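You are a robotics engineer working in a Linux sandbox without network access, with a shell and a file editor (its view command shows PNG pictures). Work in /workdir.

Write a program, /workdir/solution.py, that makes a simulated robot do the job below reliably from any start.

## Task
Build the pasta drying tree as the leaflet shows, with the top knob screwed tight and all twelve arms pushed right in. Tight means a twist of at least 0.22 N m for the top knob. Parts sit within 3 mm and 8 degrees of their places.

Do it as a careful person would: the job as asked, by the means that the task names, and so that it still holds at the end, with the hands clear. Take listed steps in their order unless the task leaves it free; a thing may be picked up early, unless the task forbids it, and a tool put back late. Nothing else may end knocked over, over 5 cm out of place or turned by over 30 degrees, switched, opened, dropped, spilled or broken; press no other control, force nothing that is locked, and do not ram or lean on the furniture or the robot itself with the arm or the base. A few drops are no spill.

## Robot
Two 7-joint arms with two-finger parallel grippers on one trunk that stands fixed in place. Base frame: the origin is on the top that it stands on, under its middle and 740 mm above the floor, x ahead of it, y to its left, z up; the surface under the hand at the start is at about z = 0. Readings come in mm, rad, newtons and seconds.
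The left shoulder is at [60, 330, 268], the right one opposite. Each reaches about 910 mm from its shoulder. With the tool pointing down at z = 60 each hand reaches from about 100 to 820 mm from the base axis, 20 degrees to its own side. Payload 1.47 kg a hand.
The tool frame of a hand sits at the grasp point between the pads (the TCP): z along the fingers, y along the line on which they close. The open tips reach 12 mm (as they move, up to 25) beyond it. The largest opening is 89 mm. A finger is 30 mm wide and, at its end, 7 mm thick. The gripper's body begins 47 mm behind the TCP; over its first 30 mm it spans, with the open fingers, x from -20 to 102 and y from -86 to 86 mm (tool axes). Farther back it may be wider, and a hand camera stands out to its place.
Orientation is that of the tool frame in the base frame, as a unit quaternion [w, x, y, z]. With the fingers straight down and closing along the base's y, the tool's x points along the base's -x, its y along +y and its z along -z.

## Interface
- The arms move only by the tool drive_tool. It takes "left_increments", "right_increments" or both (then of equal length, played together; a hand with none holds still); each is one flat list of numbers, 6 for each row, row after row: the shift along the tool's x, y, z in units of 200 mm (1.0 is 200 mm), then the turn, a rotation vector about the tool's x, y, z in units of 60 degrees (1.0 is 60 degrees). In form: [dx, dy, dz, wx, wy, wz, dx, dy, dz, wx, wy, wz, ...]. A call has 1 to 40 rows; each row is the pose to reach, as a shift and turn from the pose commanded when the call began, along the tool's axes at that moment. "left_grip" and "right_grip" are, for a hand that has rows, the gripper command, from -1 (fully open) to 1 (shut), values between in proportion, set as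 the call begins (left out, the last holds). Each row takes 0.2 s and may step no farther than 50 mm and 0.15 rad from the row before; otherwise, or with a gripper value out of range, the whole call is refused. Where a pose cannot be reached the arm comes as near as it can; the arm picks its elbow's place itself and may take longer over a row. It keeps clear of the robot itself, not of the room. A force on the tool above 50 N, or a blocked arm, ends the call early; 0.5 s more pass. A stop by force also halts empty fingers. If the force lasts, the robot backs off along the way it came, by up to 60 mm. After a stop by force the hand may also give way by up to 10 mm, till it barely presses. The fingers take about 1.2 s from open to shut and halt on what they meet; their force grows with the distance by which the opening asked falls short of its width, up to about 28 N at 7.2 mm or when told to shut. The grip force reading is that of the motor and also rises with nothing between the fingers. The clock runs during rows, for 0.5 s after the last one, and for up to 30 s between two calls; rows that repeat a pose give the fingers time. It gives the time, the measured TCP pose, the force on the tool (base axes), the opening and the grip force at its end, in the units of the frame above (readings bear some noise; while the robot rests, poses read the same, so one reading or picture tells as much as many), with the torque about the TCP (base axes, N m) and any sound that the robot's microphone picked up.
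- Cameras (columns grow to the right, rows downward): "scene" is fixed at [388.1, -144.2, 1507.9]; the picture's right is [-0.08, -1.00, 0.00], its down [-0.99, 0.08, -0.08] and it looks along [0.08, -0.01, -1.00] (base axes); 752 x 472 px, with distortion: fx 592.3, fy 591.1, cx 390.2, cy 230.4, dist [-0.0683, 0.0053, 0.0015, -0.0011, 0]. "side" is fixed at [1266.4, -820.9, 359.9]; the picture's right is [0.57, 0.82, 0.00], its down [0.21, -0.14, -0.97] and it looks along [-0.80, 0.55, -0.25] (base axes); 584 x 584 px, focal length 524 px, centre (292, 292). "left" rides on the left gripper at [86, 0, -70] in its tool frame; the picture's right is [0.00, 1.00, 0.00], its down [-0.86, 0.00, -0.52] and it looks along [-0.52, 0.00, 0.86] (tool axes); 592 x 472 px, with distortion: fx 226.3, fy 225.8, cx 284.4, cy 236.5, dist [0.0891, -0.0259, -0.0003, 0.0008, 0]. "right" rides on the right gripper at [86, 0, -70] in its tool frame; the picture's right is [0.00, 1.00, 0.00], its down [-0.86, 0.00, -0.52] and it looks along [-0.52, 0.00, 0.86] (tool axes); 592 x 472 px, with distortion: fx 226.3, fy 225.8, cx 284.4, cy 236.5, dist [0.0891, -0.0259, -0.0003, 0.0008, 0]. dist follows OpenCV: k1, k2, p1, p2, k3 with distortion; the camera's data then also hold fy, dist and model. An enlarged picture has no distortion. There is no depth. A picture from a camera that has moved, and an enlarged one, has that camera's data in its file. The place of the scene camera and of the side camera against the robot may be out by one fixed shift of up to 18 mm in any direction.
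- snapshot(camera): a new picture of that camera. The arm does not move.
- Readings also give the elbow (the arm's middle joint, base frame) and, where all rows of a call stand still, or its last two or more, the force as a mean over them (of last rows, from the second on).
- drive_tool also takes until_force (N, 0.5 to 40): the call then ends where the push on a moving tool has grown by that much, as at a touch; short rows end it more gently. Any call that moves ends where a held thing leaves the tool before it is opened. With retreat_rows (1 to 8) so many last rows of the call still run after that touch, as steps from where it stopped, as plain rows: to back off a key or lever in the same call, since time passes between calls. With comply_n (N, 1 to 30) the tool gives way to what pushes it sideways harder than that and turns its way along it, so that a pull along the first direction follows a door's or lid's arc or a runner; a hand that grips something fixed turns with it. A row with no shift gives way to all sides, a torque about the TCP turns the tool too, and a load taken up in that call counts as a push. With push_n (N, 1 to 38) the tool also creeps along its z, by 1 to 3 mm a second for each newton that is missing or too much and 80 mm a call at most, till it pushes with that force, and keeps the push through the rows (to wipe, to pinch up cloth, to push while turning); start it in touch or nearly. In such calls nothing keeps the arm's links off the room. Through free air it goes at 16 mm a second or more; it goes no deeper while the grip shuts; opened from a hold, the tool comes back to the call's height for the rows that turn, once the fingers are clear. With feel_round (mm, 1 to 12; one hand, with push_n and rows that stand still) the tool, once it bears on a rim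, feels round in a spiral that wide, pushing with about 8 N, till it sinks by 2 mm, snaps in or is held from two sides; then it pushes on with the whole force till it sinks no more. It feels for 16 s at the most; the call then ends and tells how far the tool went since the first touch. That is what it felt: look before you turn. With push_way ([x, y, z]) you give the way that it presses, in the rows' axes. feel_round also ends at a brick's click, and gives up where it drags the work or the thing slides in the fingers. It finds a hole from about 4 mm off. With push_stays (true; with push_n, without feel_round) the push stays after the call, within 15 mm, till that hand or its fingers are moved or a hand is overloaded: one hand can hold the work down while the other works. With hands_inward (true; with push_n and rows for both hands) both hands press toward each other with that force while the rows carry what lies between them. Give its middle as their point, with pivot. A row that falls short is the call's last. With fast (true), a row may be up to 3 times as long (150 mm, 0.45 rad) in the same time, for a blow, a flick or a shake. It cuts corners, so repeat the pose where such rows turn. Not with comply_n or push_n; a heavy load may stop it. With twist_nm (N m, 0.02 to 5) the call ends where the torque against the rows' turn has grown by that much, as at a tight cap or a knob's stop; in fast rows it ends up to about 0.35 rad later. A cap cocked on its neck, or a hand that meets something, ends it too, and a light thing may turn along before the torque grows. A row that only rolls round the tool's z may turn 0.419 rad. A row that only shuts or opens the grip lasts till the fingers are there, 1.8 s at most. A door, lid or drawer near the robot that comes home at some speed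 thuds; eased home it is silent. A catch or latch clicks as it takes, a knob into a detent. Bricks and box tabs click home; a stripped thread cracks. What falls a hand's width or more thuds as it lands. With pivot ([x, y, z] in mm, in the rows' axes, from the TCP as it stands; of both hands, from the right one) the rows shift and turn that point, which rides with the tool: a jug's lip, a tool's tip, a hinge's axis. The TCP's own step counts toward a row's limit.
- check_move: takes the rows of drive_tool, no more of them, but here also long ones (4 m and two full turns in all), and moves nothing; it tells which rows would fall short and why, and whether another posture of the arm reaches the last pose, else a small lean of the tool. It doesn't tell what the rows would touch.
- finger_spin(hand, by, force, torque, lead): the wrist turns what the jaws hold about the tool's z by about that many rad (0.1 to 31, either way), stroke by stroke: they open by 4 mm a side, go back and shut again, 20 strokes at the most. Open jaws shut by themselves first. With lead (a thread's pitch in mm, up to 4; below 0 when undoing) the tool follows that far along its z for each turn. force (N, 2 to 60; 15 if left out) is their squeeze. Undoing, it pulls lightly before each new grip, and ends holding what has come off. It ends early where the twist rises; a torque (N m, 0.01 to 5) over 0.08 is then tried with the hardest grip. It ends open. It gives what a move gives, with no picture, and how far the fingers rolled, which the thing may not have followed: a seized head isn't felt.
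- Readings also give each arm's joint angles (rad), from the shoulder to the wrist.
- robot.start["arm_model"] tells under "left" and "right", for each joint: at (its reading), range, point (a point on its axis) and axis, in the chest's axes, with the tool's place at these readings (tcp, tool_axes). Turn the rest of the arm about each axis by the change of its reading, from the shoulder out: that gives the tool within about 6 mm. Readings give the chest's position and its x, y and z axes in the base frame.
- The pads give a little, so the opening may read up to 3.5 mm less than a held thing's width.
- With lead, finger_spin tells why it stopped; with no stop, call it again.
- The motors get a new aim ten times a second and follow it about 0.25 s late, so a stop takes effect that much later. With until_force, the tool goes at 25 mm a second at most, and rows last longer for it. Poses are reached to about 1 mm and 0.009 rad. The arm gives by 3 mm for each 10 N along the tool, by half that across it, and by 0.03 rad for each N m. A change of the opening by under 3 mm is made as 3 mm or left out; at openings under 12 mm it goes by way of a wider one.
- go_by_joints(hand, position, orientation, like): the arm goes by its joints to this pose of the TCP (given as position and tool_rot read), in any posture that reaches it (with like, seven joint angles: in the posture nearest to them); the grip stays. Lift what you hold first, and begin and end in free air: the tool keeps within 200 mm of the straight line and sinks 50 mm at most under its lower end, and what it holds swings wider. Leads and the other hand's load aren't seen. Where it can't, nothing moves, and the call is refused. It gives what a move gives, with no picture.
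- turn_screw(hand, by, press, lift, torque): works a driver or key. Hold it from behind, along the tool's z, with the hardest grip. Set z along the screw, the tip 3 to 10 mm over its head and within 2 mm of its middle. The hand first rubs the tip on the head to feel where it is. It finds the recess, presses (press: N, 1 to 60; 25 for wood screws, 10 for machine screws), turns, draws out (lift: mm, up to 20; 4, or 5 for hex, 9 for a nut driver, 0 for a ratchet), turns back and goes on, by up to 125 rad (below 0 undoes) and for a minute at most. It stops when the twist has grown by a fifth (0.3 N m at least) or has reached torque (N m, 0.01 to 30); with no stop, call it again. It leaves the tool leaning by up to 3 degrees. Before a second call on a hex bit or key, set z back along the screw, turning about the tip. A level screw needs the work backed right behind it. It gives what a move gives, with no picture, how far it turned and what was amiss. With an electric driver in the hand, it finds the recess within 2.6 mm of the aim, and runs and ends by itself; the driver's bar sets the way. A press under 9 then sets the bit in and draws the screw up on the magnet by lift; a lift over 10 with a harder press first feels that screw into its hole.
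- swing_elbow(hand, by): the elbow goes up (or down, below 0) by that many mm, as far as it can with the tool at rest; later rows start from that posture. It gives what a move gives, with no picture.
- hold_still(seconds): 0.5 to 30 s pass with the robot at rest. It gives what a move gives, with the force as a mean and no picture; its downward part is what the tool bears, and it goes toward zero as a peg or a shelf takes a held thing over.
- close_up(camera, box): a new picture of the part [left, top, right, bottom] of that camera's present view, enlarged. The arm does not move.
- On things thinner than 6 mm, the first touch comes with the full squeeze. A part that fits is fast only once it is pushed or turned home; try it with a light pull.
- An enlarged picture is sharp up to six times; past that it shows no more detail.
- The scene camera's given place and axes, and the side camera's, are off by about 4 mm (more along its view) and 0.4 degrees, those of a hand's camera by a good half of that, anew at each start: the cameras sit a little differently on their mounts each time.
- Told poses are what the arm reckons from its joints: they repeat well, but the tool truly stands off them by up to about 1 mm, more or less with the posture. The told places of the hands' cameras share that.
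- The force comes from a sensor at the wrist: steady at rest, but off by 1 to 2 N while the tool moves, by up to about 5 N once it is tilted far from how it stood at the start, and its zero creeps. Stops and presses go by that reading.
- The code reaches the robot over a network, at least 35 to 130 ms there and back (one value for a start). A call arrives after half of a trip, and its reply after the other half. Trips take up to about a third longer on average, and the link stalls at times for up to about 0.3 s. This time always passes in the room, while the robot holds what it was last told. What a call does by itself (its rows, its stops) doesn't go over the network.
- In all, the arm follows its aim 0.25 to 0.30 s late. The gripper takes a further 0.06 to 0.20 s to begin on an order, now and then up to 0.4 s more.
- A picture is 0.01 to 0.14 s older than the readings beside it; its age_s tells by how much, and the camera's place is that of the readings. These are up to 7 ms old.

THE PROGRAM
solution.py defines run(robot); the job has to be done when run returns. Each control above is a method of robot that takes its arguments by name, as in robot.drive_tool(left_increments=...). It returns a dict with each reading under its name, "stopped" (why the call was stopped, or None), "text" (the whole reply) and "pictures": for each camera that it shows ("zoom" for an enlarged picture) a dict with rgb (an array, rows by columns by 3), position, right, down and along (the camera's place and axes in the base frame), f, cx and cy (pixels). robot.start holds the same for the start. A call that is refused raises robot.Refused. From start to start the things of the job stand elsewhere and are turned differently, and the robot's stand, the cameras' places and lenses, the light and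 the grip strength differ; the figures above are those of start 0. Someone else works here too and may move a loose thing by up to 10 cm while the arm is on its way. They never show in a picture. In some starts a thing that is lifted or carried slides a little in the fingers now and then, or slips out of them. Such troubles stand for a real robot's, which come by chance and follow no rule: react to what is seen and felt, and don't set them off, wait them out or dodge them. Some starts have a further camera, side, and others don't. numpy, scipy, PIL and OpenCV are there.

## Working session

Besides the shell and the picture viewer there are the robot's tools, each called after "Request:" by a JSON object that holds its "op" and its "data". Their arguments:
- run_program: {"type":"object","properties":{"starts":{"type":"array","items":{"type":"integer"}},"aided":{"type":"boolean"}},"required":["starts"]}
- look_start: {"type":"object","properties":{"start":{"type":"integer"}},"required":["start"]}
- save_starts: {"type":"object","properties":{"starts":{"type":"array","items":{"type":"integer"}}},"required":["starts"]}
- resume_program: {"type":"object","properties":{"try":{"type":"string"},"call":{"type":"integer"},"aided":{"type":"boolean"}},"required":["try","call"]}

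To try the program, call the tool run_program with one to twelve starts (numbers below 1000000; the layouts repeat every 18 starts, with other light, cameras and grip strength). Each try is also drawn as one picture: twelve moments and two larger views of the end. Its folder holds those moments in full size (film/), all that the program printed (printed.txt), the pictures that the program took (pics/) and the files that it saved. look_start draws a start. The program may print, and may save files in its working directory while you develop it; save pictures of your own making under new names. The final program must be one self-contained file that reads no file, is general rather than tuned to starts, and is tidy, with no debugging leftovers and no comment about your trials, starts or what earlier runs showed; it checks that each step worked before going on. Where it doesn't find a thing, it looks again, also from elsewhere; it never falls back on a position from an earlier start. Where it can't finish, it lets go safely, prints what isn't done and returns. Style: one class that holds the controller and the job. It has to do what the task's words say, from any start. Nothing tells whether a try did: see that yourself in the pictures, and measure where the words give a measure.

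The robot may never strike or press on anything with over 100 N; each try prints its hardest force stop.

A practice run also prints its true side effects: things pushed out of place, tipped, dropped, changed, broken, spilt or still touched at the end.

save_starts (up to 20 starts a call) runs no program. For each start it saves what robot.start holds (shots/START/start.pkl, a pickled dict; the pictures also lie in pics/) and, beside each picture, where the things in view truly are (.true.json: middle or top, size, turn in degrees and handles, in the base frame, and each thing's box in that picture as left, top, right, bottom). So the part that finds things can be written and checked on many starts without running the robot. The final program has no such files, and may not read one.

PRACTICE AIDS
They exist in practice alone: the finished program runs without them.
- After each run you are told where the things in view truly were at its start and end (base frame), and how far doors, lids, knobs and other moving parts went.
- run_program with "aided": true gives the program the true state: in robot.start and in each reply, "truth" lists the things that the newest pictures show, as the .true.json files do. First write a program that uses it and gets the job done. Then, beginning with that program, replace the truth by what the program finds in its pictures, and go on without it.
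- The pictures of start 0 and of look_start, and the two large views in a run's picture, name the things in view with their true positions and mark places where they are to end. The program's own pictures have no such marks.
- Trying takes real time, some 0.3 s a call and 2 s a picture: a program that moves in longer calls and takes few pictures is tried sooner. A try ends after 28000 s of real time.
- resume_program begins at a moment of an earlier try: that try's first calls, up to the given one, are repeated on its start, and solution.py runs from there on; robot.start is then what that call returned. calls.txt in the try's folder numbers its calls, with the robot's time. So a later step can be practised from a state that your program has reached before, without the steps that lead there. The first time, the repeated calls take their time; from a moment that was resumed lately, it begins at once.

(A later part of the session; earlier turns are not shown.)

```bash
cd /workdir; cat src/g_arms.py
```

```text
    # ----- the arms

    def choose_arm(self, hand):
        """The taker, the arm, the grip and its awkwardness for the next arm that a hand is to get, or None.

        Each hand uses the arms on its own side, and first those that the tree will overhang."""
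        def farness(part):
            return np.subtract(*(np.linalg.norm(middle(*part[:2]) - SHOULDER[h]) for h in (hand, OTHER[hand])))

        share = sum(hole not in self.arms or hole + 6 not in self.arms for hole in range(6))
        least, choice = np.inf, None
        for rank, part in enumerate(sorted((part for part in self.loose if part[0] == 'arm'), key=farness)):
            for taker, awkward in product(HANDS, (False, True)[not racked(part[1]):]):
                toil = (rank / 4 + 25 * (rank >= share) + 20 * max(0, .8 - part[2]) - self.crowding(middle(*part[:2]))
                        + 8 * (taker != hand) + 99 * bool(self.held[taker]) + (12 if self.slots else 40) * (awkward or taker != hand))
                if toil < least:
                    cost, grip = self.best_grip(taker, part, awkward)
                    if cost + toil < least:
                        least, choice = cost + toil, (taker, part, grip, awkward)
        self.log('choose_arm', hand, least, (choice[0], middle(*choice[1][:2]), choice[3]) if choice else [(middle(*p[:2]).round(), p[2]) for p in self.loose])  #D
        return choice

    def fetch_arm(self, hand):
        """Takes an arm out of a rack. One that lies elsewhere or out of this hand's reach is first brought to a rack."""
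        for _ in range(7):
            choice = self.choose_arm(hand)
            if choice is None:
                self.forget(*(part for part in self.loose if part[0] == 'arm'))
                self.suspect(self.tree[:3, 3], 500)
                break
            taker, guess, grip, awkward = choice
            if self.held[taker]:
                self.put_away(taker, hand)
                continue
            part = self.hover(taker, guess, grip)
            if racked(part[1]) == racked(guess[1]):
                self.take(taker, part, awkward)
                if awkward or taker != hand:
                    self.put_away(taker, hand)
                if racked(part[1]):
                    self.slots.append(level(middle(*part[:2]) * (1, 1, 0) + 22 * UP, part[1][:3, 2] * (1, 1, 0)) @ shift(z=-75))
                if self.held[hand]:
                    return
        raise RuntimeError(f'the {hand} hand did not get an arm')

    def plan_pair(self, tree, hole, samples=90):
        """The cost and the postures for both hands to fill a pair of holes."""
        things = envelope(tree, 2 - hole % 2)
        stages = [shift(0, up, out) @ ARM_GRIP for up, out in ((70, 45), (0, HOME), (28, 105))] + [shift(z=HOME) @ END_PUSH]
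        found = []
        for hand, end in pair(hole).items():
            poses = [tree @ hole_frame(end) @ T for T in stages]
            cost, ways = self.distinct(hand, *self.postures(hand, poses, things, samples=samples, width=24), 14, .02)
            if not len(cost):
                return np.inf, None
            centres, radii = (part[..., 7:len(ARM_BALLS), :] for part in np.split(
                np.array([[self.as_capsules(hand, q)[:, 3:] for q in way] for way in ways]), [3], axis=3))
            found.append((cost, ways, centres, radii[0, 0, :, 0]))
        (cost_l, ways_l, centres_l, radii_l), (cost_r, ways_r, centres_r, radii_r) = found
        apart = np.linalg.norm(centres_l[:, None, :, :, None] - centres_r[None, :, :, None], axis=-1)
        gap = (apart - radii_l[:, None] - radii_r).min((2, 3, 4))
        cost = np.where(gap > 25, np.maximum(cost_l[:, None], cost_r) + (np.maximum(0, 60 - gap) / 18) ** 2, np.inf)
        i, j = np.unravel_index(np.argmin(cost), cost.shape)
        return cost[i, j], {'left': ways_l[i], 'right': ways_r[j]}

    def facing_costs(self, site):
        """The cost of filling a pair of holes at a site, for each of the facings; it counts their neighbours in."""
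        costs = np.minimum([self.plan_pair(shift(*site) @ turn(z=facing), 0, 45)[0] for facing in FACINGS], 30)
        return .8 * costs + .2 * ndimage.maximum_filter1d(costs, 3, mode='constant', cval=30)

    def open_holes(self):
        """The holes of the pairs that are not done: those of the lower hub as long as it has any."""
        holes = [hole for hole in range(12) if not all(self.arms.get(end) for end in pair(hole).values())]
        return [hole for hole in holes if hole % 2] or holes

    def choose_pair(self):
        """The right hand's hole of the pair to be filled next. Turns the tree if no pair is handy."""
        def ease(hole, angle=0.):
            return np.interp(wrap(bearing(self.tree[:3, 0]) + angle + hole * 30 * DEG), FACINGS, self.ease, 30, 30)

        if self.ease is None or self.setbacks > 1:
            self.ease = self.facing_costs(self.tree[:3, 3])
            self.log('ease', self.ease.round(1))  #D
        holes = self.open_holes()
        holes = [hole for hole in holes if any(end in self.arms for end in pair(hole).values())] or holes
        for _ in range(2):
            if min(map(ease, holes)) > self.ease.min() + 1:
                for hand in (hand for hand in HANDS if self.held[hand]):
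                    self.put_away(hand, hand)
                self.turn_tree(min(np.arange(-90, 91, 5) * DEG, key=lambda angle: min(ease(hole, angle) for hole in holes) + abs(angle) / 3))
        best = min(holes, key=ease)
        self.log('pair', best, round(np.degrees(wrap(bearing(self.tree[:3, 0]) + best * 30 * DEG))), ease(best))  #D
        for hand, end in pair(best).items():
            if self.held[hand] and end in self.arms:
                self.put_away(hand, hand)
        return best

    def locate_hub(self, hand, picture, hole):
        """The tree's frame as a picture of a hole's hub shows it, and how sure that is."""
        hub, holes = shift(z=hole_frame(hole)[2, 3]), range(hole % 2, 12, 2)
        shapes = [(self.stack(hub[2, 3] - 20, [h for h in holes if h not in self.arms]), inv(hub))]
        shapes += [(SHAPES['arm'], inv(hub) @ hole_frame(h) @ shift(z=HOME)) for h in self.arms if self.arms[h]]
        frame, share = self.locate(hand, picture, shapes, self.tree @ hub, [4, 4, .5, .01, .01, .07])
        return frame @ inv(hub), share

    def around_hole(self, hole, out):
        """Points that frame a hub and the line out of one of its holes."""
        return put(self.tree @ hole_frame(hole), [(x, y, z) for x in (-36, 36) for y in (-16, 16) for z in (-25, out)])

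    def face_pair(self, hole):
        """Brings the hands to two opposite holes, with the empty ones open."""
        cost, ways = self.plan_pair(self.tree, hole)
        self.log('face', hole, cost)  #D
        if cost == np.inf or not any(self.enter(hand, ways[hand]) and self.travel(OTHER[hand], ways[OTHER[hand]][0])
                                     for hand in HANDS):
            raise RuntimeError('the hands found no way to the tree')
        empty = [hand for hand in HANDS if not self.held[hand]]
        if empty:
            self.grip(empty, 38)

    def aim_pair(self, hole):
        """The frames of two opposite holes, as each hand's camera shows them. An empty hand takes hold of the arm there."""
        def viewpoint(hand, end):
            """A held arm is seen best beside the trunk, on the side away from the wand."""
            aside = np.copysign(35, -hole_frame(end)[0, 0])
            return self.tree @ hole_frame(end) @ (shift(aside, 20, 62) if self.held[hand] else shift(0, 45, 30)) @ ARM_GRIP

        for _ in range(3):
            self.go({hand: viewpoint(hand, end) for hand, end in pair(hole).items()}, 15)
            sights = {}
            for hand, end in pair(hole).items():
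                points = self.around_hole(end, 190)
                picture = self.check_hold(hand, points) if self.held[hand] else self.picture(hand, points)
                sights[hand] = self.locate_hub(hand, picture, end)
            if self.settle(sights):
                break
        frames = {hand: sights[hand][0] @ hole_frame(end) for hand, end in pair(hole).items()}
        self.go({hand: frames[hand] @ (shift(z=45) @ inv(self.held[hand][1]) if self.held[hand] else shift(0, 25, HOME) @ ARM_GRIP)
                 for hand in HANDS}, 15)
        sag = {hand: 0 if self.arms[end] else 6 for hand, end in pair(hole).items() if not self.held[hand]}
        if sag:
            self.go({hand: frames[hand] @ shift(0, -sag[hand], HOME) @ ARM_GRIP for hand in sag}, 5, until_force=5)
            self.tare(sag)
            self.grip(sag, 0, 1)
            self.move({hand: frames[hand] @ shift(z=HOME) @ ARM_GRIP for hand in sag}, 3)
        return frames

    def settle(self, sights):
        """Takes the mean of the tree's frames that the cameras tell, if they agree, else the surer one; tells which."""
        (worse, _), (better, _) = sorted(sights.values(), key=lambda sight: sight[1])
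        apart = offset(inv(better) @ worse)
        agree = np.linalg.norm(apart[:3]) < 5 and abs(apart[5]) < 4 * DEG
        self.tree = better @ nudge(agree * apart / 2)
        self.tree[2, 3] = 0
        return agree

    def turn_tree(self, angle):
        """Turns the tree where it stands, by its upper hub, with the fingers over two empty holes."""
        def look():
            self.tree = self.locate_hub(hand, self.picture(hand, put(self.tree, rim(100, False, 8)[0] + 260 * UP)), 0)[0]
            self.tree[2, 3] = 0

        slack, (width, wide, height) = np.copysign(WIND_UP, angle), GRIPS['walnut']
        stages = [shift(z=80)] + [turn(z=a) for a in np.linspace(0, angle + slack, 4)]
        grips = [downward(put(SEATS['walnut'], height * UP), (hole + 3) * 30 * DEG) for hole in range(0, 12, 2)
                 if not any(end in self.arms for end in pair(hole).values())]
        options = dict(things=self.standing()[:0], width=wide)
        cost, hand, grip = min(((self.effort(hand, [self.tree @ T @ grip for T in stages], **options), hand, grip)
                                for hand in HANDS for grip in grips), key=lambda option: option[0], default=(np.inf,) * 3)
        self.log('turn', np.degrees(angle), hand, cost)  #D
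        if cost == np.inf:
            return
        sweep = [np.r_[put(self.tree, [240 * UP, 255 * UP]).ravel(), 170]]
        self.reach(hand, [self.tree @ T @ grip for T in stages], self.over_tree() + sweep, **options)
        self.move({hand: self.tree @ stages[0] @ grip}, width=wide, rest=2)
        look()
        self.move({hand: self.tree @ shift(z=50) @ grip})
        if self.lower(hand, self.tree @ grip, 5):
            self.grip([hand], 0, 1)
        start, gripped = self.tool(hand), abs(self.opening(hand) - width) < 3.5
        if gripped:
            self.screw(hand, -angle - slack, rest=2)
            self.log('  torque', self.now[hand + '_torque'], self.force(hand))  #D
            self.screw(hand, slack, rest=1)
            self.log('  torque', self.now[hand + '_torque'], self.force(hand))  #D
            self.tree = self.tree @ turn(z=offset(self.tool(hand) @ inv(start))[5])
        self.grip([hand], wide, 1)
        self.rise([hand], 80, 15)
        look()
        if not gripped:
            raise RuntimeError(f'the {hand} hand did not get hold of the hub')

    def start_pair(self, hole):
        """Sticks the held arms into two opposite holes and presses them as far as the fingers' friction allows."""
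        frames = self.aim_pair(hole)
        holds = {hand: inv(self.tool(hand)) @ frames[hand] @ shift(z=HOME) for hand in HANDS}
        # The camera is least sure of a tilt about the grip, so the tip feels for its hole that way.
        pivot = shift(z=100)
        for tilt in np.array([0, 1, -1, 2, -2]) * 2.3 * DEG:
            loose = [hand for hand in HANDS if self.held[hand]]
            if loose:
                holds.update({hand: self.held[hand][1] @ pivot @ turn(x=tilt) @ inv(pivot) for hand in loose})
                self.go({hand: frames[hand] @ shift(z=33) @ inv(holds[hand]) for hand in loose}, 6)
                self.tare(loose)
                self.press(frames, holds, 18, 2 * HOME + 10 * len(loose) - 8)
                for (hand, end), pull in zip(pair(hole).items(), self.press(frames, holds, -3)[1]):
                    if hand in loose and pull < -1.2:
                        self.held[hand], self.arms[end] = None, False
        loose = [hand for hand in HANDS if self.held[hand]]
        if loose:
            self.move({hand: frames[hand] @ shift(z=48) @ inv(holds[hand]) for hand in loose}, 6)
        else:
            self.press(frames, holds, 30, 2 * HOME - 2)
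            self.press(frames, holds, 0)
        if len(loose) < 2:
            self.grip([hand for hand in HANDS if hand not in loose], 38, 1)
        if loose:
            self.rise(HANDS, 75, 15)
            for hand in loose:
                self.put_away(hand, hand)
            raise RuntimeError('an arm did not go into its hole')

    def inspect_pair(self, hole):
        """Measures two opposite arms from two places each. Returns the holes' frames and the arms' poses."""
        def placed(x):
            return frames[hand] @ shift(z=26) @ turn(x=x[1] + .02, y=x[2]) @ shift(z=x[0] - 11)

        pictures, sights, frames, poses = {hand: [] for hand in HANDS}, {}, {}, {}
        for up, out in ((28, 28), (28, 105)):
            self.go({hand: self.tree @ hole_frame(end) @ shift(0, up, out) @ ARM_GRIP for hand, end in pair(hole).items()}, 20)
            for hand, end in pair(hole).items():
                pictures[hand].append(self.picture(hand, self.around_hole(end, 185)))
        for hand, end in pair(hole).items():
            sights[hand] = self.locate_hub(hand, pictures[hand][0], end)
            frames[hand] = sights[hand][0] @ hole_frame(end)
            x, share = fit(lambda x: [(shape, T, picture) for picture in pictures[hand] for shape, T in (
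                (SHAPES['arm'], placed(x)), (self.stack(200), sights[hand][0]))], [5, .045, .03])
            poses[hand] = placed(np.r_[np.clip(x[0], -2, 10), x[1:]])
            self.log('inspect', hand, offset(inv(frames[hand]) @ poses[hand])[2:5] * (1, 57.3, 57.3), share)  #D
            for picture in pictures[hand]:  #D
                self.draw(picture, [(SHAPES['arm'], poses[hand])])  #D
            if share[::2].mean() < .45:
                del self.arms[end]
                self.suspect(put(frames[hand], 90 * UP), 200)
        self.settle(sights)
        if not all(end in self.arms for end in pair(hole).values()):
            self.rise(HANDS, 45)
            raise RuntimeError('an arm is missing from its hole')
        return frames, poses

    def push_pair(self, frames, poses):
        """Pushes two opposite arms by their outer ends, lifting them level first; tells whether they feel right in."""
        holds = dict.fromkeys(HANDS, inv(END_PUSH))
        self.go({hand: poses[hand] @ shift(0, 4, 28) @ END_PUSH for hand in HANDS}, 15, width=0)
        self.go({hand: poses[hand] @ shift(z=4) @ END_PUSH for hand in HANDS}, 8)
        self.tare(HANDS)
        self.press(poses, holds, 4, -12)
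        self.move({hand: frames[hand] @ shift(z=(inv(frames[hand]) @ self.tool(hand) @ holds[hand])[2, 3]) @ END_PUSH
                   for hand in HANDS}, 3)
        radii, pushes = self.press(frames, holds, 37, 2 * HOME - 8)
        self.log('pressed', radii, radii.sum(), pushes)  #D
        self.press(frames, holds, 0)
        self.move({hand: frames[hand] @ shift(0, 5, 40) @ END_PUSH for hand in HANDS}, 10, 0)
        self.move({hand: frames[hand] @ shift(0, 40, 95) @ ARM_GRIP for hand in HANDS}, 15, 0, width=38)
        return pushes.min() > 33 and abs(radii.sum() - 2 * HOME + 3.5) < 2.3

    def fit_pair(self):
        """Fills two opposite holes at once, so that the two pushes cancel and the tree stays standing."""
        missing = 12 - len(self.arms) - sum(map(bool, self.held.values()))
        if not self.search({'arm': missing}, 1):
            self.search({'arm': min(missing, 2)}, 8)
        hole = self.choose_pair()
        for hand, end in list(pair(hole).items()) * 2:
            if end not in self.arms and not self.held[hand]:
                self.fetch_arm(hand)
        if not all(self.held[hand] or end in self.arms for hand, end in pair(hole).items()):
            raise RuntimeError('the hands did not get an arm each')
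        self.face_pair(hole)
        if any(self.held.values()):
            self.start_pair(hole)
        for pushes in range(3):
            frames, poses = self.inspect_pair(hole)
            home = pushes and all((inv(frames[hand]) @ poses[hand])[2, 3] < HOME + 1.4 for hand in HANDS)
            home = home or (pushes < 2 and self.push_pair(frames, poses))
            if home:
                break
        self.rise(HANDS, 45)
        if not home:
            raise RuntimeError('two arms are not right in')
        self.arms.update(dict.fromkeys(pair(hole).values(), True))
```

```bash
cd /workdir; cat src/a_head.py src/b_geom.py src/b_parts.py
```

```text
"""Builds the pasta drying tree with two arms, guided by the hand cameras.

Lengths are in mm, forces in N; a pose is a 4 x 4 matrix in the base frame.
A part's frame has its origin at the end that leads when it is fitted, and z along its axis.
"""
from functools import partial
from itertools import product

import cv2
import numpy as np
from scipy import ndimage
from scipy.spatial.transform import Rotation

HANDS = ('left', 'right')
OTHER = {'left': 'right', 'right': 'left'}
DEG = np.pi / 180
UP = np.array([0., 0., 1.])
FLOOR = -740.

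# The arms: the left one mirrors the right one. The joints turn about z and y in turn.
MIRROR = {'left': np.array([-1., 1, -1, 1, -1, 1, -1]), 'right': np.ones(7)}
SHOULDER = {'left': np.array([60., 330, 268]), 'right': np.array([60., -330, 268])}
LINKS = np.array([[0, 0, 0], [0, 0, 0], [0, 0, 0], [52.5, 0, 293], [-77.5, 0, 342.5], [0, 0, 0], [-76, 0, 97],
                  [0, 0, 149.9]])
LOWEST = np.array([-3.054, -2.024, -3.054, -0.052, -3.054, -1.658, -3.054])
HIGHEST = np.array([3.054, 2.059, 3.054, 3.159, 3.054, 3.106, 3.054])
# Balls that cover an arm: link, x, y, z, radius. Link 7 is the tool.
ARM_BALLS = np.array([
    (0, 0, 0, -220, 62), (0, 0, 0, -150, 56), (0, 0, 0, -75, 56), (0, 0, 0, 0, 62), (1, 0, 80, 0, 64),
    (1, 0, 75, 70, 60), (1, 0, 35, 130, 60), (2, 0, 0, 190, 55), (2, 25, 0, 245, 58), (3, 0, 0, 0, 60),
    (3, 0, -80, 0, 60), (3, -40, -75, 60, 56), (3, -72, -35, 115, 56), (3, -77, 0, 170, 48), (4, 0, -25, -120, 46),
    (4, 0, -65, -65, 42), (4, 0, -65, 0, 48), (5, 0, 0, 0, 54), (5, -40, 0, 0, 52), (5, -76, 0, 0, 52),
    (5, -76, 0, 50, 48), (7, 0, 0, -150, 46), (7, 0, 0, -112, 46), (7, 0, 20, -75, 32), (7, 0, -20, -75, 32),
    (7, -36, 0, -92, 28), (7, 88, 0, -74, 22), (7, 55, 0, -95, 16)], float)
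# Capsules are rows of two ends and a radius.
MAST = np.array([(0, 0, 0, 0, 0, 36, 51), (0, 0, 40, 0, 0, 70, 43), (66, 16, 87, -66, 16, 87, 15), (66, -16, 87, -66, -16, 87, 15),
                 (-82, 0, 90, -82, 0, 94, 38), (-8, 0, 100, -125, 0, 600, 23), (-125, 0, 600, -100, 0, 790, 40)], float)
MAP_CORNER, MAP_CELL, MAP_SHAPE = np.array([-600., -1100, 0]), 10., (175, 205, 75)


def unit(v):
    v = np.asarray(v, float)
    return v / (np.linalg.norm(v, axis=-1, keepdims=True) + 1e-12)


def pose(p=(0, 0, 0), R=None):
    T = np.eye(4)
    T[:3, 3] = p
    if R is not None:
        T[:3, :3] = R
    return T


def shift(x=0., y=0., z=0.):
    return pose((x, y, z))


def turn(x=0., y=0., z=0.):
    return pose(R=Rotation.from_rotvec((x, y, z)).as_matrix())


def nudge(v):
    """The pose of a shift v[:3] and a rotation vector v[3:]."""
    return shift(*v[:3]) @ turn(*v[3:6])


def offset(T):
    """The shift and the rotation vector of a pose."""
    return np.r_[T[:3, 3], Rotation.from_matrix(T[:3, :3]).as_rotvec()]


def inv(T):
    return pose(-T[:3, :3].T @ T[:3, 3], T[:3, :3].T)


def put(T, points):
    return np.asarray(points, float) @ T[:3, :3].T + T[:3, 3]


def heading(angle):
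    return np.array([np.cos(angle), np.sin(angle), 0.])


def bearing(v):
    return np.arctan2(v[1], v[0])


def wrap(angle, period=2 * np.pi):
    return (angle + period / 2) % period - period / 2


def level(origin, axis):
    """The frame of a rod that starts at origin and runs along axis, with y upward."""
    z = unit(axis)
    x = unit(np.cross(UP, z))
    return pose(origin, np.c_[x, np.cross(z, x), z])


def downward(p, camera_side, lean=0.):
    """A tool pose at p with the fingers down, then leaning toward the side that the camera is on."""
    return pose(p) @ turn(z=camera_side) @ turn(x=np.pi) @ turn(y=lean)


def capsule_gaps(points, capsules):
    """The distance from each point to the nearest of the capsules."""
    a, d = capsules[:, :3], capsules[:, 3:6] - capsules[:, :3]
    length2 = (d * d).sum(1) + 1e-9
    along = points @ d.T - (a * d).sum(1)
    t = np.clip(along / length2, 0, 1)
    square = (points * points).sum(-1)[..., None] - 2 * points @ a.T + (a * a).sum(1) + t * (t * length2 - 2 * along)
    return (np.sqrt(np.maximum(square, 0)) - capsules[:, 6]).min(-1)


def rotations(angles, axis):
    i, j = (axis + 1) % 3, (axis + 2) % 3
    R = np.zeros((len(angles), 3, 3))
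    R[:, axis, axis] = 1
    R[:, i, i] = R[:, j, j] = np.cos(angles)
    R[:, j, i] = np.sin(angles)
    R[:, i, j] = -R[:, j, i]
    return R


def link_frames(hand, Q):
    """Origins and axes of the seven links and the tool, for each row of joint angles."""
    Q = np.atleast_2d(Q) * MIRROR[hand]
    P, R = np.zeros((len(Q), 8, 3)), np.zeros((len(Q), 8, 3, 3))
    p, axes = SHOULDER[hand], np.eye(3)
    for j in range(8):
        p = p + axes @ LINKS[j]
        axes = axes @ (rotations(Q[:, j], 2 - j % 2) if j < 7 else np.diag([-1., -1, 1]))
        P[:, j], R[:, j] = p, axes
    return P, R


def tool_pose(hand, q):
    P, R = link_frames(hand, q)
    return pose(P[0, 7], R[0, 7])


def jacobians(hand, P, R):
    axes = np.stack([R[:, j, :, 2 - j % 2] for j in range(7)], 1) * MIRROR[hand][:, None]
    return np.concatenate([np.cross(axes, P[:, 7:] - P[:, :7]), axes], 2).transpose(0, 2, 1)


def solve_joints(hand, T, samples=90):
    """All postures that put the tool at T, for evenly spaced angles of the last joint."""
    q7 = np.linspace(LOWEST[6], HIGHEST[6], samples)
    R6 = T[:3, :3] @ rotations(np.pi - q7, 2)
    wrist = T[:3, 3] - LINKS[7, 2] * T[:3, 2] - R6 @ LINKS[6] - SHOULDER[hand]
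    reach = np.linalg.norm(wrist, axis=1)
    upper, fore = np.linalg.norm(LINKS[3:5], axis=1)
    bend = (reach ** 2 - upper ** 2 - fore ** 2) / (2 * upper * fore)
    ok = np.abs(bend) < 1
    q7, R6, u = q7[ok], R6[ok], unit(wrist[ok])
    q4 = np.arccos(bend[ok]) + np.arctan2(np.abs(LINKS[3:5, 0]), LINKS[3:5, 2]).sum()
    R4 = rotations(q4, 1)
    u0 = unit(LINKS[3] + R4 @ LINKS[4])
    v0 = np.cross([0, 1, 0], u0)
    along = (R6[:, :, 1] * u).sum(1)
    across = R6[:, :, 1] - along[:, None] * u
    swivel = -(R4[:, :, 2] * u0).sum(1) * along / ((R4[:, :, 2] * v0).sum(1) * np.linalg.norm(across, axis=1) + 1e-12)
    ok = np.abs(swivel) < 1
    q4, q7, R4, R6, u, u0, v0, across, swivel = (a[ok] for a in (q4, q7, R4, R6, u, u0, v0, unit(across), swivel))
    found = []
    for side in (1, -1):
        v = swivel[:, None] * across + side * np.sqrt(1 - swivel[:, None] ** 2) * np.cross(u, across)
        R3 = np.stack([u, v, np.cross(u, v)], 2) @ np.stack([u0, v0, np.cross(u0, v0)], 1)
        M = (R3 @ R4).transpose(0, 2, 1) @ R6
        q5, q6 = np.arctan2(-M[:, 0, 1], M[:, 1, 1]), np.arctan2(-M[:, 2, 0], M[:, 2, 2])
        for s in (1, -1):
            found.append(np.c_[np.arctan2(s * R3[:, 1, 2], s * R3[:, 0, 2]), s * np.arccos(np.clip(R3[:, 2, 2], -1, 1)),
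                               np.arctan2(s * R3[:, 2, 1], -s * R3[:, 2, 0]), q4, q5, q6, q7])
    Q = np.vstack(found)
    return Q[((Q > LOWEST) & (Q < HIGHEST)).all(1)] * MIRROR[hand]


def follow(hand, Q, T):
    """Carries postures on to the tool pose T with the least joint motion; also tells which got there."""
    weights = np.array([1, 1, 1, 200, 200, 200.])
    for _ in range(12):
        P, R = link_frames(hand, Q)
        miss = np.c_[T[:3, 3] - P[:, 7], Rotation.from_matrix(T[:3, :3] @ R[:, 7].transpose(0, 2, 1)).as_rotvec()]
        miss *= weights
        there = np.abs(miss).max(1) < 1
        if there.all():
            break
        J = jacobians(hand, P, R) * weights[:, None]
        step = (J.transpose(0, 2, 1) @ np.linalg.solve(J @ J.transpose(0, 2, 1) + 25 * np.eye(6), miss[..., None]))[..., 0]
        Q = Q + step * np.minimum(1, .3 / (np.abs(step).max(1, keepdims=True) + 1e-9))
    return Q, there


def joint_room(Q):
    return np.minimum(Q - LOWEST, HIGHEST - Q)


def fingertip(width):
    """How far the fingers reach beyond the TCP at some opening."""
    return 24.7 - 12.7 * (width / 89) ** 2


def beads(capsules):
    """Balls along capsules, as rows of centre and radius."""
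    return np.vstack([np.zeros((0, 4))] + [np.linspace(c[[0, 1, 2, 6]], c[3:], int(np.linalg.norm(c[3:6] - c[:3]) / c[6]) + 2)
                                           for c in capsules])


def hole_frame(hole):
    """The frame of an arm's hole on the tree's axis, with z pointing outward. Odd holes are in the lower hub."""
    return level(UP * (223 if hole % 2 else 271), heading(hole * 30 * DEG))


def pair(hole):
    """The two opposite holes that the hands work on together."""
    return {'left': (hole + 6) % 12, 'right': hole}


def rod_grip(along, above, lean):
    """The tool's pose on a rod: over its y side, leaning so that fingers and camera face its leading end."""
    return shift(0, above, along) @ turn(x=90 * DEG + lean) @ turn(z=-90 * DEG)


# Solids are coaxial: low end, high end, radius, fillet, is it a hexagon. Holes: frame, radius, is it a hexagon.
ARM_HOLES = [(hole_frame(hole) @ shift(z=28.9), 5.95, False) for hole in range(12)]
SHAPES = dict(
    foot=dict(solids=[(0, 18, 84.9, 1.4, False), (18, 44, 18.95, 1.6, False)],
              holes=[(shift(z=44), 8.1, True), (shift(62, 0, 44), 5.3, False)]),
    post=dict(solids=[(0, 25, 7.8, 2, True), (25, 190.4, 14.05, 1.2, False), (190.5, 265, 7, 1.2, True),
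                      (265, 275, 3.8, 1, False)]),
    wand=dict(solids=[(0, 148.5, 4.8, 1.1, False), (148.5, 180, 7.9, 2.7, False)]),
    **{name: dict(solids=[(0, 28, 29, 2, False)],
                  holes=[(shift(z=28.1), 7.16, True)] + [(shift(z=-z) @ T, *rest) for T, *rest in ARM_HOLES[odd::2]])
       for name, z, odd in (('cherry', 209, 1), ('walnut', 257, 0))},
    spacer=dict(solids=[(0, 20, 16, 1, False)], holes=[(shift(z=20), 8.5, False)]),
    knob=dict(solids=[(0, 16, 12.9, .4, False), (16, 30.3, 17.75, 1.1, False)]),
    arm=dict(solids=[(0, 150, 6, 1, False)]))
# The places of the trunk's parts in the foot's frame, in the leaflet's order.
SEATS = dict(post=shift(z=19), wand=shift(62, 0, 18), cherry=shift(z=209), spacer=shift(z=237), walnut=shift(z=257),
             knob=shift(z=285))
CUP = dict(solids=[(0, 26.2, 9.3, .1, False)])
# Edges of the open fingers, and the hand camera's usual place, in the tool frame.
FINGER = np.array([[(11.9, 53.2, 14.3), (11.8, 49, 14.2)], [(11.8, 54.5, 12.2), (11.8, 54.6, -1.3)],
                   [(11.9, 55.5, -5.4), (11.9, 55.7, -23.5)], [(10.4, 44.4, 10.1), (-6.9, 44.4, 10)],
                   [(-12.9, 44.2, 4.6), (-13, 44.2, -22.6)]])
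FINGERS = dict(lines=np.vstack([FINGER, FINGER * [1, -1, 1]]))
CAMERA = shift(86, 0, -70) @ turn(y=-31.27 * DEG) @ turn(z=90 * DEG)
RODS = ('post', 'wand', 'arm')
# How each part stands out: weights for lightness, redness and blueness; the contrast; heights of what is spotted;
# how far from its middle or axis the two colours are taken; the least share of its edges that must show.
LOOKS = dict(foot=((.3, -1, 1), .45, [10], (64, 102), .65), cherry=((0, 1, 0), .3, [14], (20, 39), .62),
             wand=((0, 1, 0), .22, [20.5, 7], (0, 11), .62), post=((1, 0, 0), .25, [30.2, 14], (0, 20), .68),
             walnut=((-.6, -.5, 1), .35, [14], (20, 39), .72), arm=((1, 0, 0), .22, [22, 6], (0, 11), .74),
             spacer=((-1, 0, 0), .7, [20], (3, 12), .73), knob=((-.6, -.5, 1), .35, [18], (11, 26), .8))
MAP = np.stack(np.meshgrid(*(MAP_CORNER[i] + MAP_CELL * np.arange(MAP_SHAPE[i]) for i in (0, 1)), 0., indexing='ij'), -1)[:, :, 0]
ARM_GRIP = rod_grip(100, 12, 30 * DEG)
END_PUSH = rod_grip(168, 6, 8 * DEG)  # the narrow side of the shut fingers bears on the arm's outer end
END_FOR_END = shift(z=150) @ turn(y=np.pi)
FACINGS = np.arange(-165, -14, 15) * DEG  # directions from the tree's axis to the right hand
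PITCH = 1.25  # of the knob's thread
HOME = 13.  # from the tree's axis to the inner end of an arm that is right in
WIND_UP = 8 * DEG  # how far the trunk's joints twist before the foot turns along
# What the fingers take hold of: its width, their opening before, and the TCP's height on a standing part.
GRIPS = dict(foot=(37.6, 56, 42), post=(28, 46, None), wand=(10, 26, None), cherry=(58, 74, 35), spacer=(32, 48, 28),
             walnut=(58, 74, 30), knob=(35.5, 51, 36), arm=(12, 24, None))
```

```bash
cd /workdir; cat src/d_robot.py
```

```text
class TreeBuilder:
    """Drives the robot and builds the tree. A step that fails raises RuntimeError and can be tried again."""

    def __init__(self, robot):
        self.robot = robot
        self.now = robot.start
        self.random = np.random.default_rng(0)
        self.lens, self.mount = {}, {}  # for each hand: a whole picture of its camera, and that camera's place
        self.held = dict.fromkeys(HANDS)  # name and pose in the tool frame
        self.source = {}  # where each hand took its part
        self.passing = {}  # for each hand: does it hold its part only to lay it elsewhere
        self.zero = {}  # each hand's force reading in free air
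        self.cloud = np.zeros((0, 3))  # points of the room
        self.known = np.zeros(MAP_SHAPE[:2], bool)  # cells that the robot has been over
        self.room = None  # the distance to the nearest furniture, for each cell and height
        self.table = np.zeros(MAP_SHAPE[:2], bool)
        self.bare = np.zeros(MAP_SHAPE[:2], int)  # above 0 where most pictures showed nothing but table
        self.unseen = np.ones(MAP_SHAPE[:2])
        self.loose = []  # name, pose and certainty of the parts on the table
        self.phantoms = []  # name and place of sightings that a closer look did not bear out
        self.slots = []  # empty places in the racks
        self.ready, self.gathered, self.setbacks = False, False, 0
        self.dead_ends = []  # postures to which no way was found during the present step
        self.site = self.ease = None  # where the tree is to stand, and the costs of the facings there
        self.tree = None  # the foot's frame, once it stands where the tree is built
        self.fitted, self.tight = [], False
        self.arms = {}  # for each filled hole: is its arm right in

    # ----- readings and plain moves

    def call(self, name, **arguments):
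        reply = getattr(self.robot, name)(**arguments)
        if 'left_position' in reply:
            self.now = reply
        return reply

    def tool(self, hand):
        w, x, y, z = self.now[hand + '_tool_rot']
        return pose(self.now[hand + '_position'], Rotation.from_quat([x, y, z, w]).as_matrix())

    def joints(self, hand):
        return np.array(self.now[hand + '_joint angles'])

    def force(self, hand):
        return np.array(self.now[hand + '_force'])

    def opening(self, hand):
        return self.now[hand + '_opening']

    def drive(self, rows, width=None, **options):
        """Plays equally long lists of tool poses, one for each hand given; tells whether they ran to their end."""
        for first in range(0, len(next(iter(rows.values()))), 40):
            arguments = dict(options)
            for hand, poses in rows.items():
                steps = [offset(inv(self.tool(hand)) @ T) / np.repeat([200, 60 * DEG], 3) for T in poses[first:first + 40]]
                arguments[hand + '_increments'] = np.ravel(steps).tolist()
                if width is not None:
                    arguments[hand + '_grip'] = float(np.clip(1 - width / 44.6, -1, 1))
            reply = self.call('drive_tool', **arguments)
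            if reply['stopped'] or 'out of reach' in reply['text']:
                return False
        return True

    def move(self, goals, step=25., rest=1, **options):
        """Moves the tools straight to their goals, then rests for some rows."""
        ways = {hand: offset(inv(self.tool(hand)) @ T) for hand, T in goals.items()}
        n = 1 + int(max(max(np.linalg.norm(v[:3]) / step, np.linalg.norm(v[3:]) / .1) for v in ways.values()))
        return self.drive({hand: [self.tool(hand) @ nudge(v * min(i / n, 1)) for i in range(1, n + 1 + rest)]
                           for hand, v in ways.items()}, **options)

    def go(self, goals, step=25., **options):
        """A move that has to arrive."""
        self.move(goals, step, **options)
        for hand, T in goals.items():
            if np.abs(offset(inv(T) @ self.tool(hand)) * np.repeat([1, 100], 3)).max() > 5:
                raise RuntimeError(f'the {hand} hand did not get to its place')

    def rise(self, hands, height, step=25., **options):
        return self.move({hand: shift(z=height) @ self.tool(hand) for hand in hands}, step, 0, **options)

    def grip(self, hands, width, rest=0):
        self.drive({hand: [self.tool(hand)] * (1 + rest) for hand in hands}, width)

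    def lower(self, hand, goal, force, careful=(0, 12)):
        """Goes to goal till the tool meets something, slowest within the given distances from it; tells if it got there."""
        start, rows = self.tool(hand), []
        way = offset(inv(goal) @ start)
        whole = left = np.linalg.norm(way[:3])
        while left > 0:
            left = max(0, left - (2 if careful[0] <= left - 2 <= careful[1] else 5))
            rows.append(goal @ nudge(way * left / whole))
        return self.drive({hand: rows + [goal]}, until_force=force)

    def tare(self, hands):
        self.grip(hands, None, 2)
        self.zero.update({hand: self.force(hand) for hand in hands})

    def press(self, frames, holds, force, floor=-np.inf):
        """Feeds parts into holes in short steps, giving way sideways, till they push with a force; below 0 it pulls.

        Each hand's frame has z out of its hole, and its hold is the part's pose in the tool frame. Two hands are
        kept in balance. It also ends where the sum of the parts' z sinks to floor. Returns these z and the pushes."""
        hands = list(frames)
        for step in range(40):
            errors = np.array([offset(inv(frames[hand]) @ self.tool(hand) @ holds[hand]) for hand in hands])
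            felt = np.array([(self.force(hand) - self.zero[hand]) @ frames[hand][:3, :3] for hand in hands])
            heights, pushes = errors[:, 2], felt[:, 2]
            self.log('   ', force, errors[:, :3].ravel().round(1), np.degrees(errors[:, 3:]).ravel().round(1), felt.ravel().round(1))  #D
            if step == 0:
                first = heights
            if force > 0:
                drifts = pushes.min() > 25 and np.ptp(heights - first) > 8
                there = pushes.min() > force - 1 or heights.sum() < floor or np.abs(felt[:, :2]).max() > 12 or drifts
            else:
                there = pushes.max() < force + 1 or (heights - first).max() > 13
            if there or (step and self.now['stopped']):
                break
            advance = np.clip(.55 * (np.clip(force, pushes.max() - 7, pushes.min() + 4) - pushes), -4, 2.2)
            if force > 0 and pushes.min() < .8:
                advance = np.where(pushes > 1.4, .55 * (1.4 - pushes), advance)
            if force > 0 and pushes.max() < 2:
                advance[heights < heights.max() - 4] = 0
                advance /= 5 if np.abs(errors[:, :2]).max() > 1.2 and step % 3 < 2 else 1
            slack = np.sign(felt[:, :2]) * np.maximum(np.abs(felt[:, :2]) - .6, 0) * (pushes < 8)[:, None]
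            rows = {}
            for hand, error, aside, ahead in zip(hands, errors, .25 * slack, advance):
                goal = nudge(np.r_[.4 * error[:2] + aside, error[2] - ahead, .4 * error[3:]])
                rows[hand] = [frames[hand] @ goal @ inv(holds[hand])] * 2
                frames[hand] = frames[hand] @ shift(*aside)
            self.drive(rows)
        return heights, pushes

    # ----- keeping clear

    def balls(self, hand, Q, width=None, load=None):
        """Centres and radii of balls that cover the arm, its fingers and what they carry."""
        half = (self.opening(hand) if width is None else width) / 2
        fingers = [(7, 0, side * y, z, r) for side in (1, -1)
                   for y, z, r in ((half + 3, 6, 16), (half + 16, -22, 20), (half / 2 + 36, -48, 20))]
        table = np.vstack([ARM_BALLS * [1, 1, MIRROR[hand][0], 1, 1], fingers])
        load = load or self.held[hand]
        if load:
            name, hold = load
            shell = cover(name)
            table = np.vstack([table, np.c_[np.full(len(shell), 7), put(hold, shell[:, :3]), shell[:, 3]]])
        P, R = link_frames(hand, Q)
        link = table[:, 0].astype(int)
        return P[:, link] + np.einsum('nkij,kj->nki', R[:, link], table[:, 1:4]), table[:, 4]

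    def as_capsules(self, hand, q, **hand_state):
        centres, radii = self.balls(hand, q, **hand_state)
        return np.c_[centres[0], centres[0], radii]

    def clearance(self, hand, Q, things, other, floor=45., working=False, **hand_state):
        """The least gap of each posture to the room, the things, the other arm and the arm's own root.

        At work the fingers and their load may come close to the table and the things."""
        centres, radii = self.balls(hand, Q, **hand_state)
        body = len(ARM_BALLS)
        near = slice(4, body if working else None)
        gaps = [capsule_gaps(centres[:, 4:], other) - radii[4:] - 15,
                capsule_gaps(centres[:, 4:], MAST) - radii[4:] - (0 if working else 8),
                capsule_gaps(centres[:, near], things) - radii[near] if len(things) else np.full((len(centres), 1), 999.),
                centres[:, near, 2][:, 5:] - radii[near][5:] - floor,
                (np.linalg.norm(centres[:, 17:, None] - centres[:, None, :9], axis=3) - radii[17:, None]
                 - radii[:9]).min(2) - 10]
        if self.room is not None:
            cells = ((centres[:, 5:] - MAP_CORNER) / MAP_CELL).reshape(-1, 3).T
            gaps.append(ndimage.map_coordinates(self.room, cells, order=1, mode='nearest').reshape(len(centres), -1)
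                        - radii[5:])
        return np.min([gap.min(1) for gap in gaps], 0)

    def postures(self, hand, poses, things=None, other=None, floors=None, samples=90, **hand_state):
        """Rates the ways to pass through some tool poses: the first in free air, the others at work.

        Returns the costs and, for each way, its posture at every pose; the cheapest way comes first."""
        things = self.standing() if things is None else things
        other = self.as_capsules(OTHER[hand], self.joints(OTHER[hand]))[:4] if other is None else other
        Q = solve_joints(hand, poses[0], samples)
        Q = Q[(link_frames(hand, Q)[0][:, 3, 2] > 300) & (joint_room(Q).min(1) > .12)]
        ways, cost = Q[:, None], np.zeros(len(Q))
        for i, T in enumerate(poses):
            if not len(ways):
                break
            Q, there = follow(hand, ways[:, -1], T)
            gap = self.clearance(hand, Q, things, other, floors[i] if floors else 30 * (i == 0), i > 0, **hand_state)
            elbow = link_frames(hand, Q)[0][:, 3, 2]
            strain = (25 * (np.maximum(0, .55 - joint_room(Q)) ** 2).sum(1) + 12 * np.maximum(0, 1.1 - Q[:, 3]) ** 2
                      + (np.maximum(0, 40 - gap) / 18) ** 2 + (560 - elbow) / 90 + np.abs(Q - ways[:, -1]).max(1) ** 2)
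            ok = there & (gap > 6) & (joint_room(Q).min(1) > .12) & (Q[:, 3] > .65)
            ways, cost = np.concatenate([ways, Q[:, None]], 1)[ok], np.maximum(cost, strain)[ok]
        order = np.argsort(cost)
        return cost[order], ways[order, 1:]

    def route(self, hand, goal, floor, most):
        """A list of postures from the present one to goal, with straight free legs between them, or None."""
        start, things = self.joints(hand), self.standing()
        other = self.as_capsules(OTHER[hand], self.joints(OTHER[hand]))
        ends = self.clearance(hand, [start, goal], things, other, floor)

        def free(a, b):
            Q = np.linspace(a, b, int(np.abs(b - a).max() / .025) + 2)
            # The margin shrinks toward the two ends, down to what they have themselves.
            margin = np.minimum(ends[0] - 1 + 60 * np.abs(Q - start).max(1), ends[1] - 1 + 60 * np.abs(Q - goal).max(1))
            return (self.clearance(hand, Q, things, other, floor) > np.minimum(margin, most)).all()

        def escapes(q):
            T = tool_pose(hand, q)
            for back, rise in ((0, 130), (70, 0), (60, 100), (140, 40), (0, 260)):
                Q, there = follow(hand, q[None], shift(z=rise) @ T @ shift(z=-back))
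                if there[0] and joint_room(Q).min() > .05 and free(q, Q[0]):
                    yield Q[0], 0

        if ends[1] < -10:
            return None
        if free(start, goal):
            return [start, goal]
        trees = [[(start, None), *escapes(start)], [(goal, None), *escapes(goal)]]
        links = [(i, j) for i in range(len(trees[0])) for j in range(len(trees[1]))]
        link = next((pair for pair in links if free(trees[0][pair[0]][0], trees[1][pair[1]][0])), None)
        for attempt in range(900):
            if link:
                break
            side = attempt % 2
            spread = .5 + min(attempt / 200, 1.5)
            target = np.clip(start + (goal - start) * self.random.random() + self.random.normal(0, spread, 7),
                             LOWEST + .1, HIGHEST - .1)
            i = int(np.argmin([np.linalg.norm(q - target) for q, _ in trees[side]]))
            q = trees[side][i][0]
            new = q + (target - q) * min(1, .7 / np.linalg.norm(target - q))
            if link_frames(hand, new)[0][0, 3, 2] < 300 or not free(q, new):
                continue
            trees[side].append((new, i))
            j = int(np.argmin([np.linalg.norm(q - new) for q, _ in trees[1 - side]]))
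            if free(new, trees[1 - side][j][0]):
                link = (j, len(trees[1]) - 1) if side else (len(trees[0]) - 1, j)
        if not link:
            return None
        halves = []
        for tree, i in zip(trees, link):
            halves.append([])
            while i is not None:
                q, i = tree[i]
                halves[-1].append(q)
        path, short = halves[0][::-1] + halves[1], [start]
        while len(path) > 1:
            path = path[next(i for i in range(len(path) - 1, 0, -1) if i == 1 or free(path[0], path[i])):]
            short.append(path[0])
        return short

    def swing(self, hand, q):
        """Takes the arm by its joints to a posture close by; tells whether it got there."""
        T, came = tool_pose(hand, q), self.joints(hand)
        x, y, z, w = Rotation.from_matrix(T[:3, :3]).as_quat().tolist()
        try:
            reply = self.call('go_by_joints', hand=hand, position=T[:3, 3].tolist(), orientation=[w, x, y, z], like=q.tolist())
        except self.robot.Refused:
            return False
        if self.held[hand]:
            self.still_holds(hand)
        if reply['stopped']:
            self.move({hand: tool_pose(hand, .3 * came + .7 * self.joints(hand))})
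            raise RuntimeError(f'the {hand} arm met something')
        return np.abs(self.joints(hand) - q).max() < .35

    def travel(self, hand, goal, floor=45.):
        """Takes the arm to the posture goal through free air; tells whether it got there."""
        for stride in (1., .5, .25):
            path = self.route(hand, goal, floor, 28) or self.route(hand, goal, floor, 10)
            if path is None:
                break
            if all(self.swing(hand, q) for a, b in zip(path, path[1:])
                   for q in np.linspace(a, b, int(np.abs(b - a).max() / stride) + 2)[1:]):
                return True
        self.log('no route', hand, goal, path is None)  #D
        self.dead_ends.append((hand, goal))
        return False

    def distinct(self, hand, cost, ways, most, inertia=.12):
        """Some clearly different ways that are cheap and near to the arm's posture, with their costs."""
        if not len(cost):
            return cost, ways
        cost, chosen = cost + inertia * ((ways[:, 0] - self.joints(hand)) ** 2).sum(1), []
        cost += 5 * sum(np.abs(ways[:, 0] - q).max(1) < .5 for other, q in self.dead_ends if other == hand)
        for i in np.argsort(cost):
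            if len(chosen) < most and all(np.abs(ways[i, 0] - ways[j, 0]).max() > .2 + 1.5 / most for j in chosen):
                chosen.append(i)
        return cost[chosen], ways[chosen]

    def make_way(self, hand, zone, margin=45):
        """Takes an arm out of a zone of capsules, unless it is clear of it."""
        def gaps(Q):
            centres, radii = self.balls(hand, Q)
            return (capsule_gaps(centres[:, 4:], zone) - radii[4:] + 15 * (np.arange(4, len(radii)) < 7)).min(1)

        if gaps(self.joints(hand))[0] > margin:
            return
        other = self.as_capsules(OTHER[hand], self.joints(OTHER[hand]))
        outward = np.sign(SHOULDER[hand][1])
        options = [self.postures(hand, [downward(SHOULDER[hand] + radius * heading(outward * way * DEG) + rise * UP, side * DEG)],
                                 other=other, samples=30)
                   for radius, rise in ((260, 260), (400, 220)) for way in (-10, 20, 50, 80) for side in (0, 120, 240)]
        cost, ways = (np.concatenate(part) for part in zip(*options))
        if len(cost):
            cost = cost + (np.maximum(0, margin + 80 - gaps(ways[:, 0])) / 40) ** 2
            any(self.travel(hand, way[0]) for way in self.distinct(hand, cost, ways, 3)[1])

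    def enter(self, hand, way, view=()):
        """Takes the arm to the first posture of a way, with the other arm clear of that way and of a view."""
        zone = np.vstack([self.as_capsules(hand, q) for q in way] + list(view))
        self.make_way(OTHER[hand], zone, 30)
        if self.travel(hand, way[0]):
            return True
        passage = [self.as_capsules(hand, q) for q in np.linspace(self.joints(hand), way[0], 6)]
        self.make_way(OTHER[hand], np.vstack([zone] + passage), 120)
        return self.travel(hand, way[0])

    def try_reach(self, hand, poses, view=(), **options):
        """Takes the tool to the first of the poses, in a posture from which it can pass through the others."""
        return any(self.enter(hand, way, view) for way in self.distinct(hand, *self.postures(hand, poses, **options), 3)[1])

    def reach(self, hand, poses, view=(), **options):
        """The same, where it has to get there."""
        if not self.try_reach(hand, poses, view, **options):
            raise RuntimeError(f'the {hand} hand found no way')

    def effort(self, hand, poses, **options):
        """The cost of the best way through some poses, from where the arm is."""
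        return min(self.distinct(hand, *self.postures(hand, poses, samples=45, **options), 1)[0], default=np.inf)

    def standing(self):
        """Capsules for as much of the tree as is built."""
        if self.tree is None:
            return np.zeros((0, 7))
        return np.array([capsule(name, self.tree @ SEATS[name]) for name in self.fitted]
                        + [capsule('arm', self.tree @ hole_frame(hole) @ shift(z=HOME + 3)) for hole in self.arms]
                        ).reshape(-1, 7)
```

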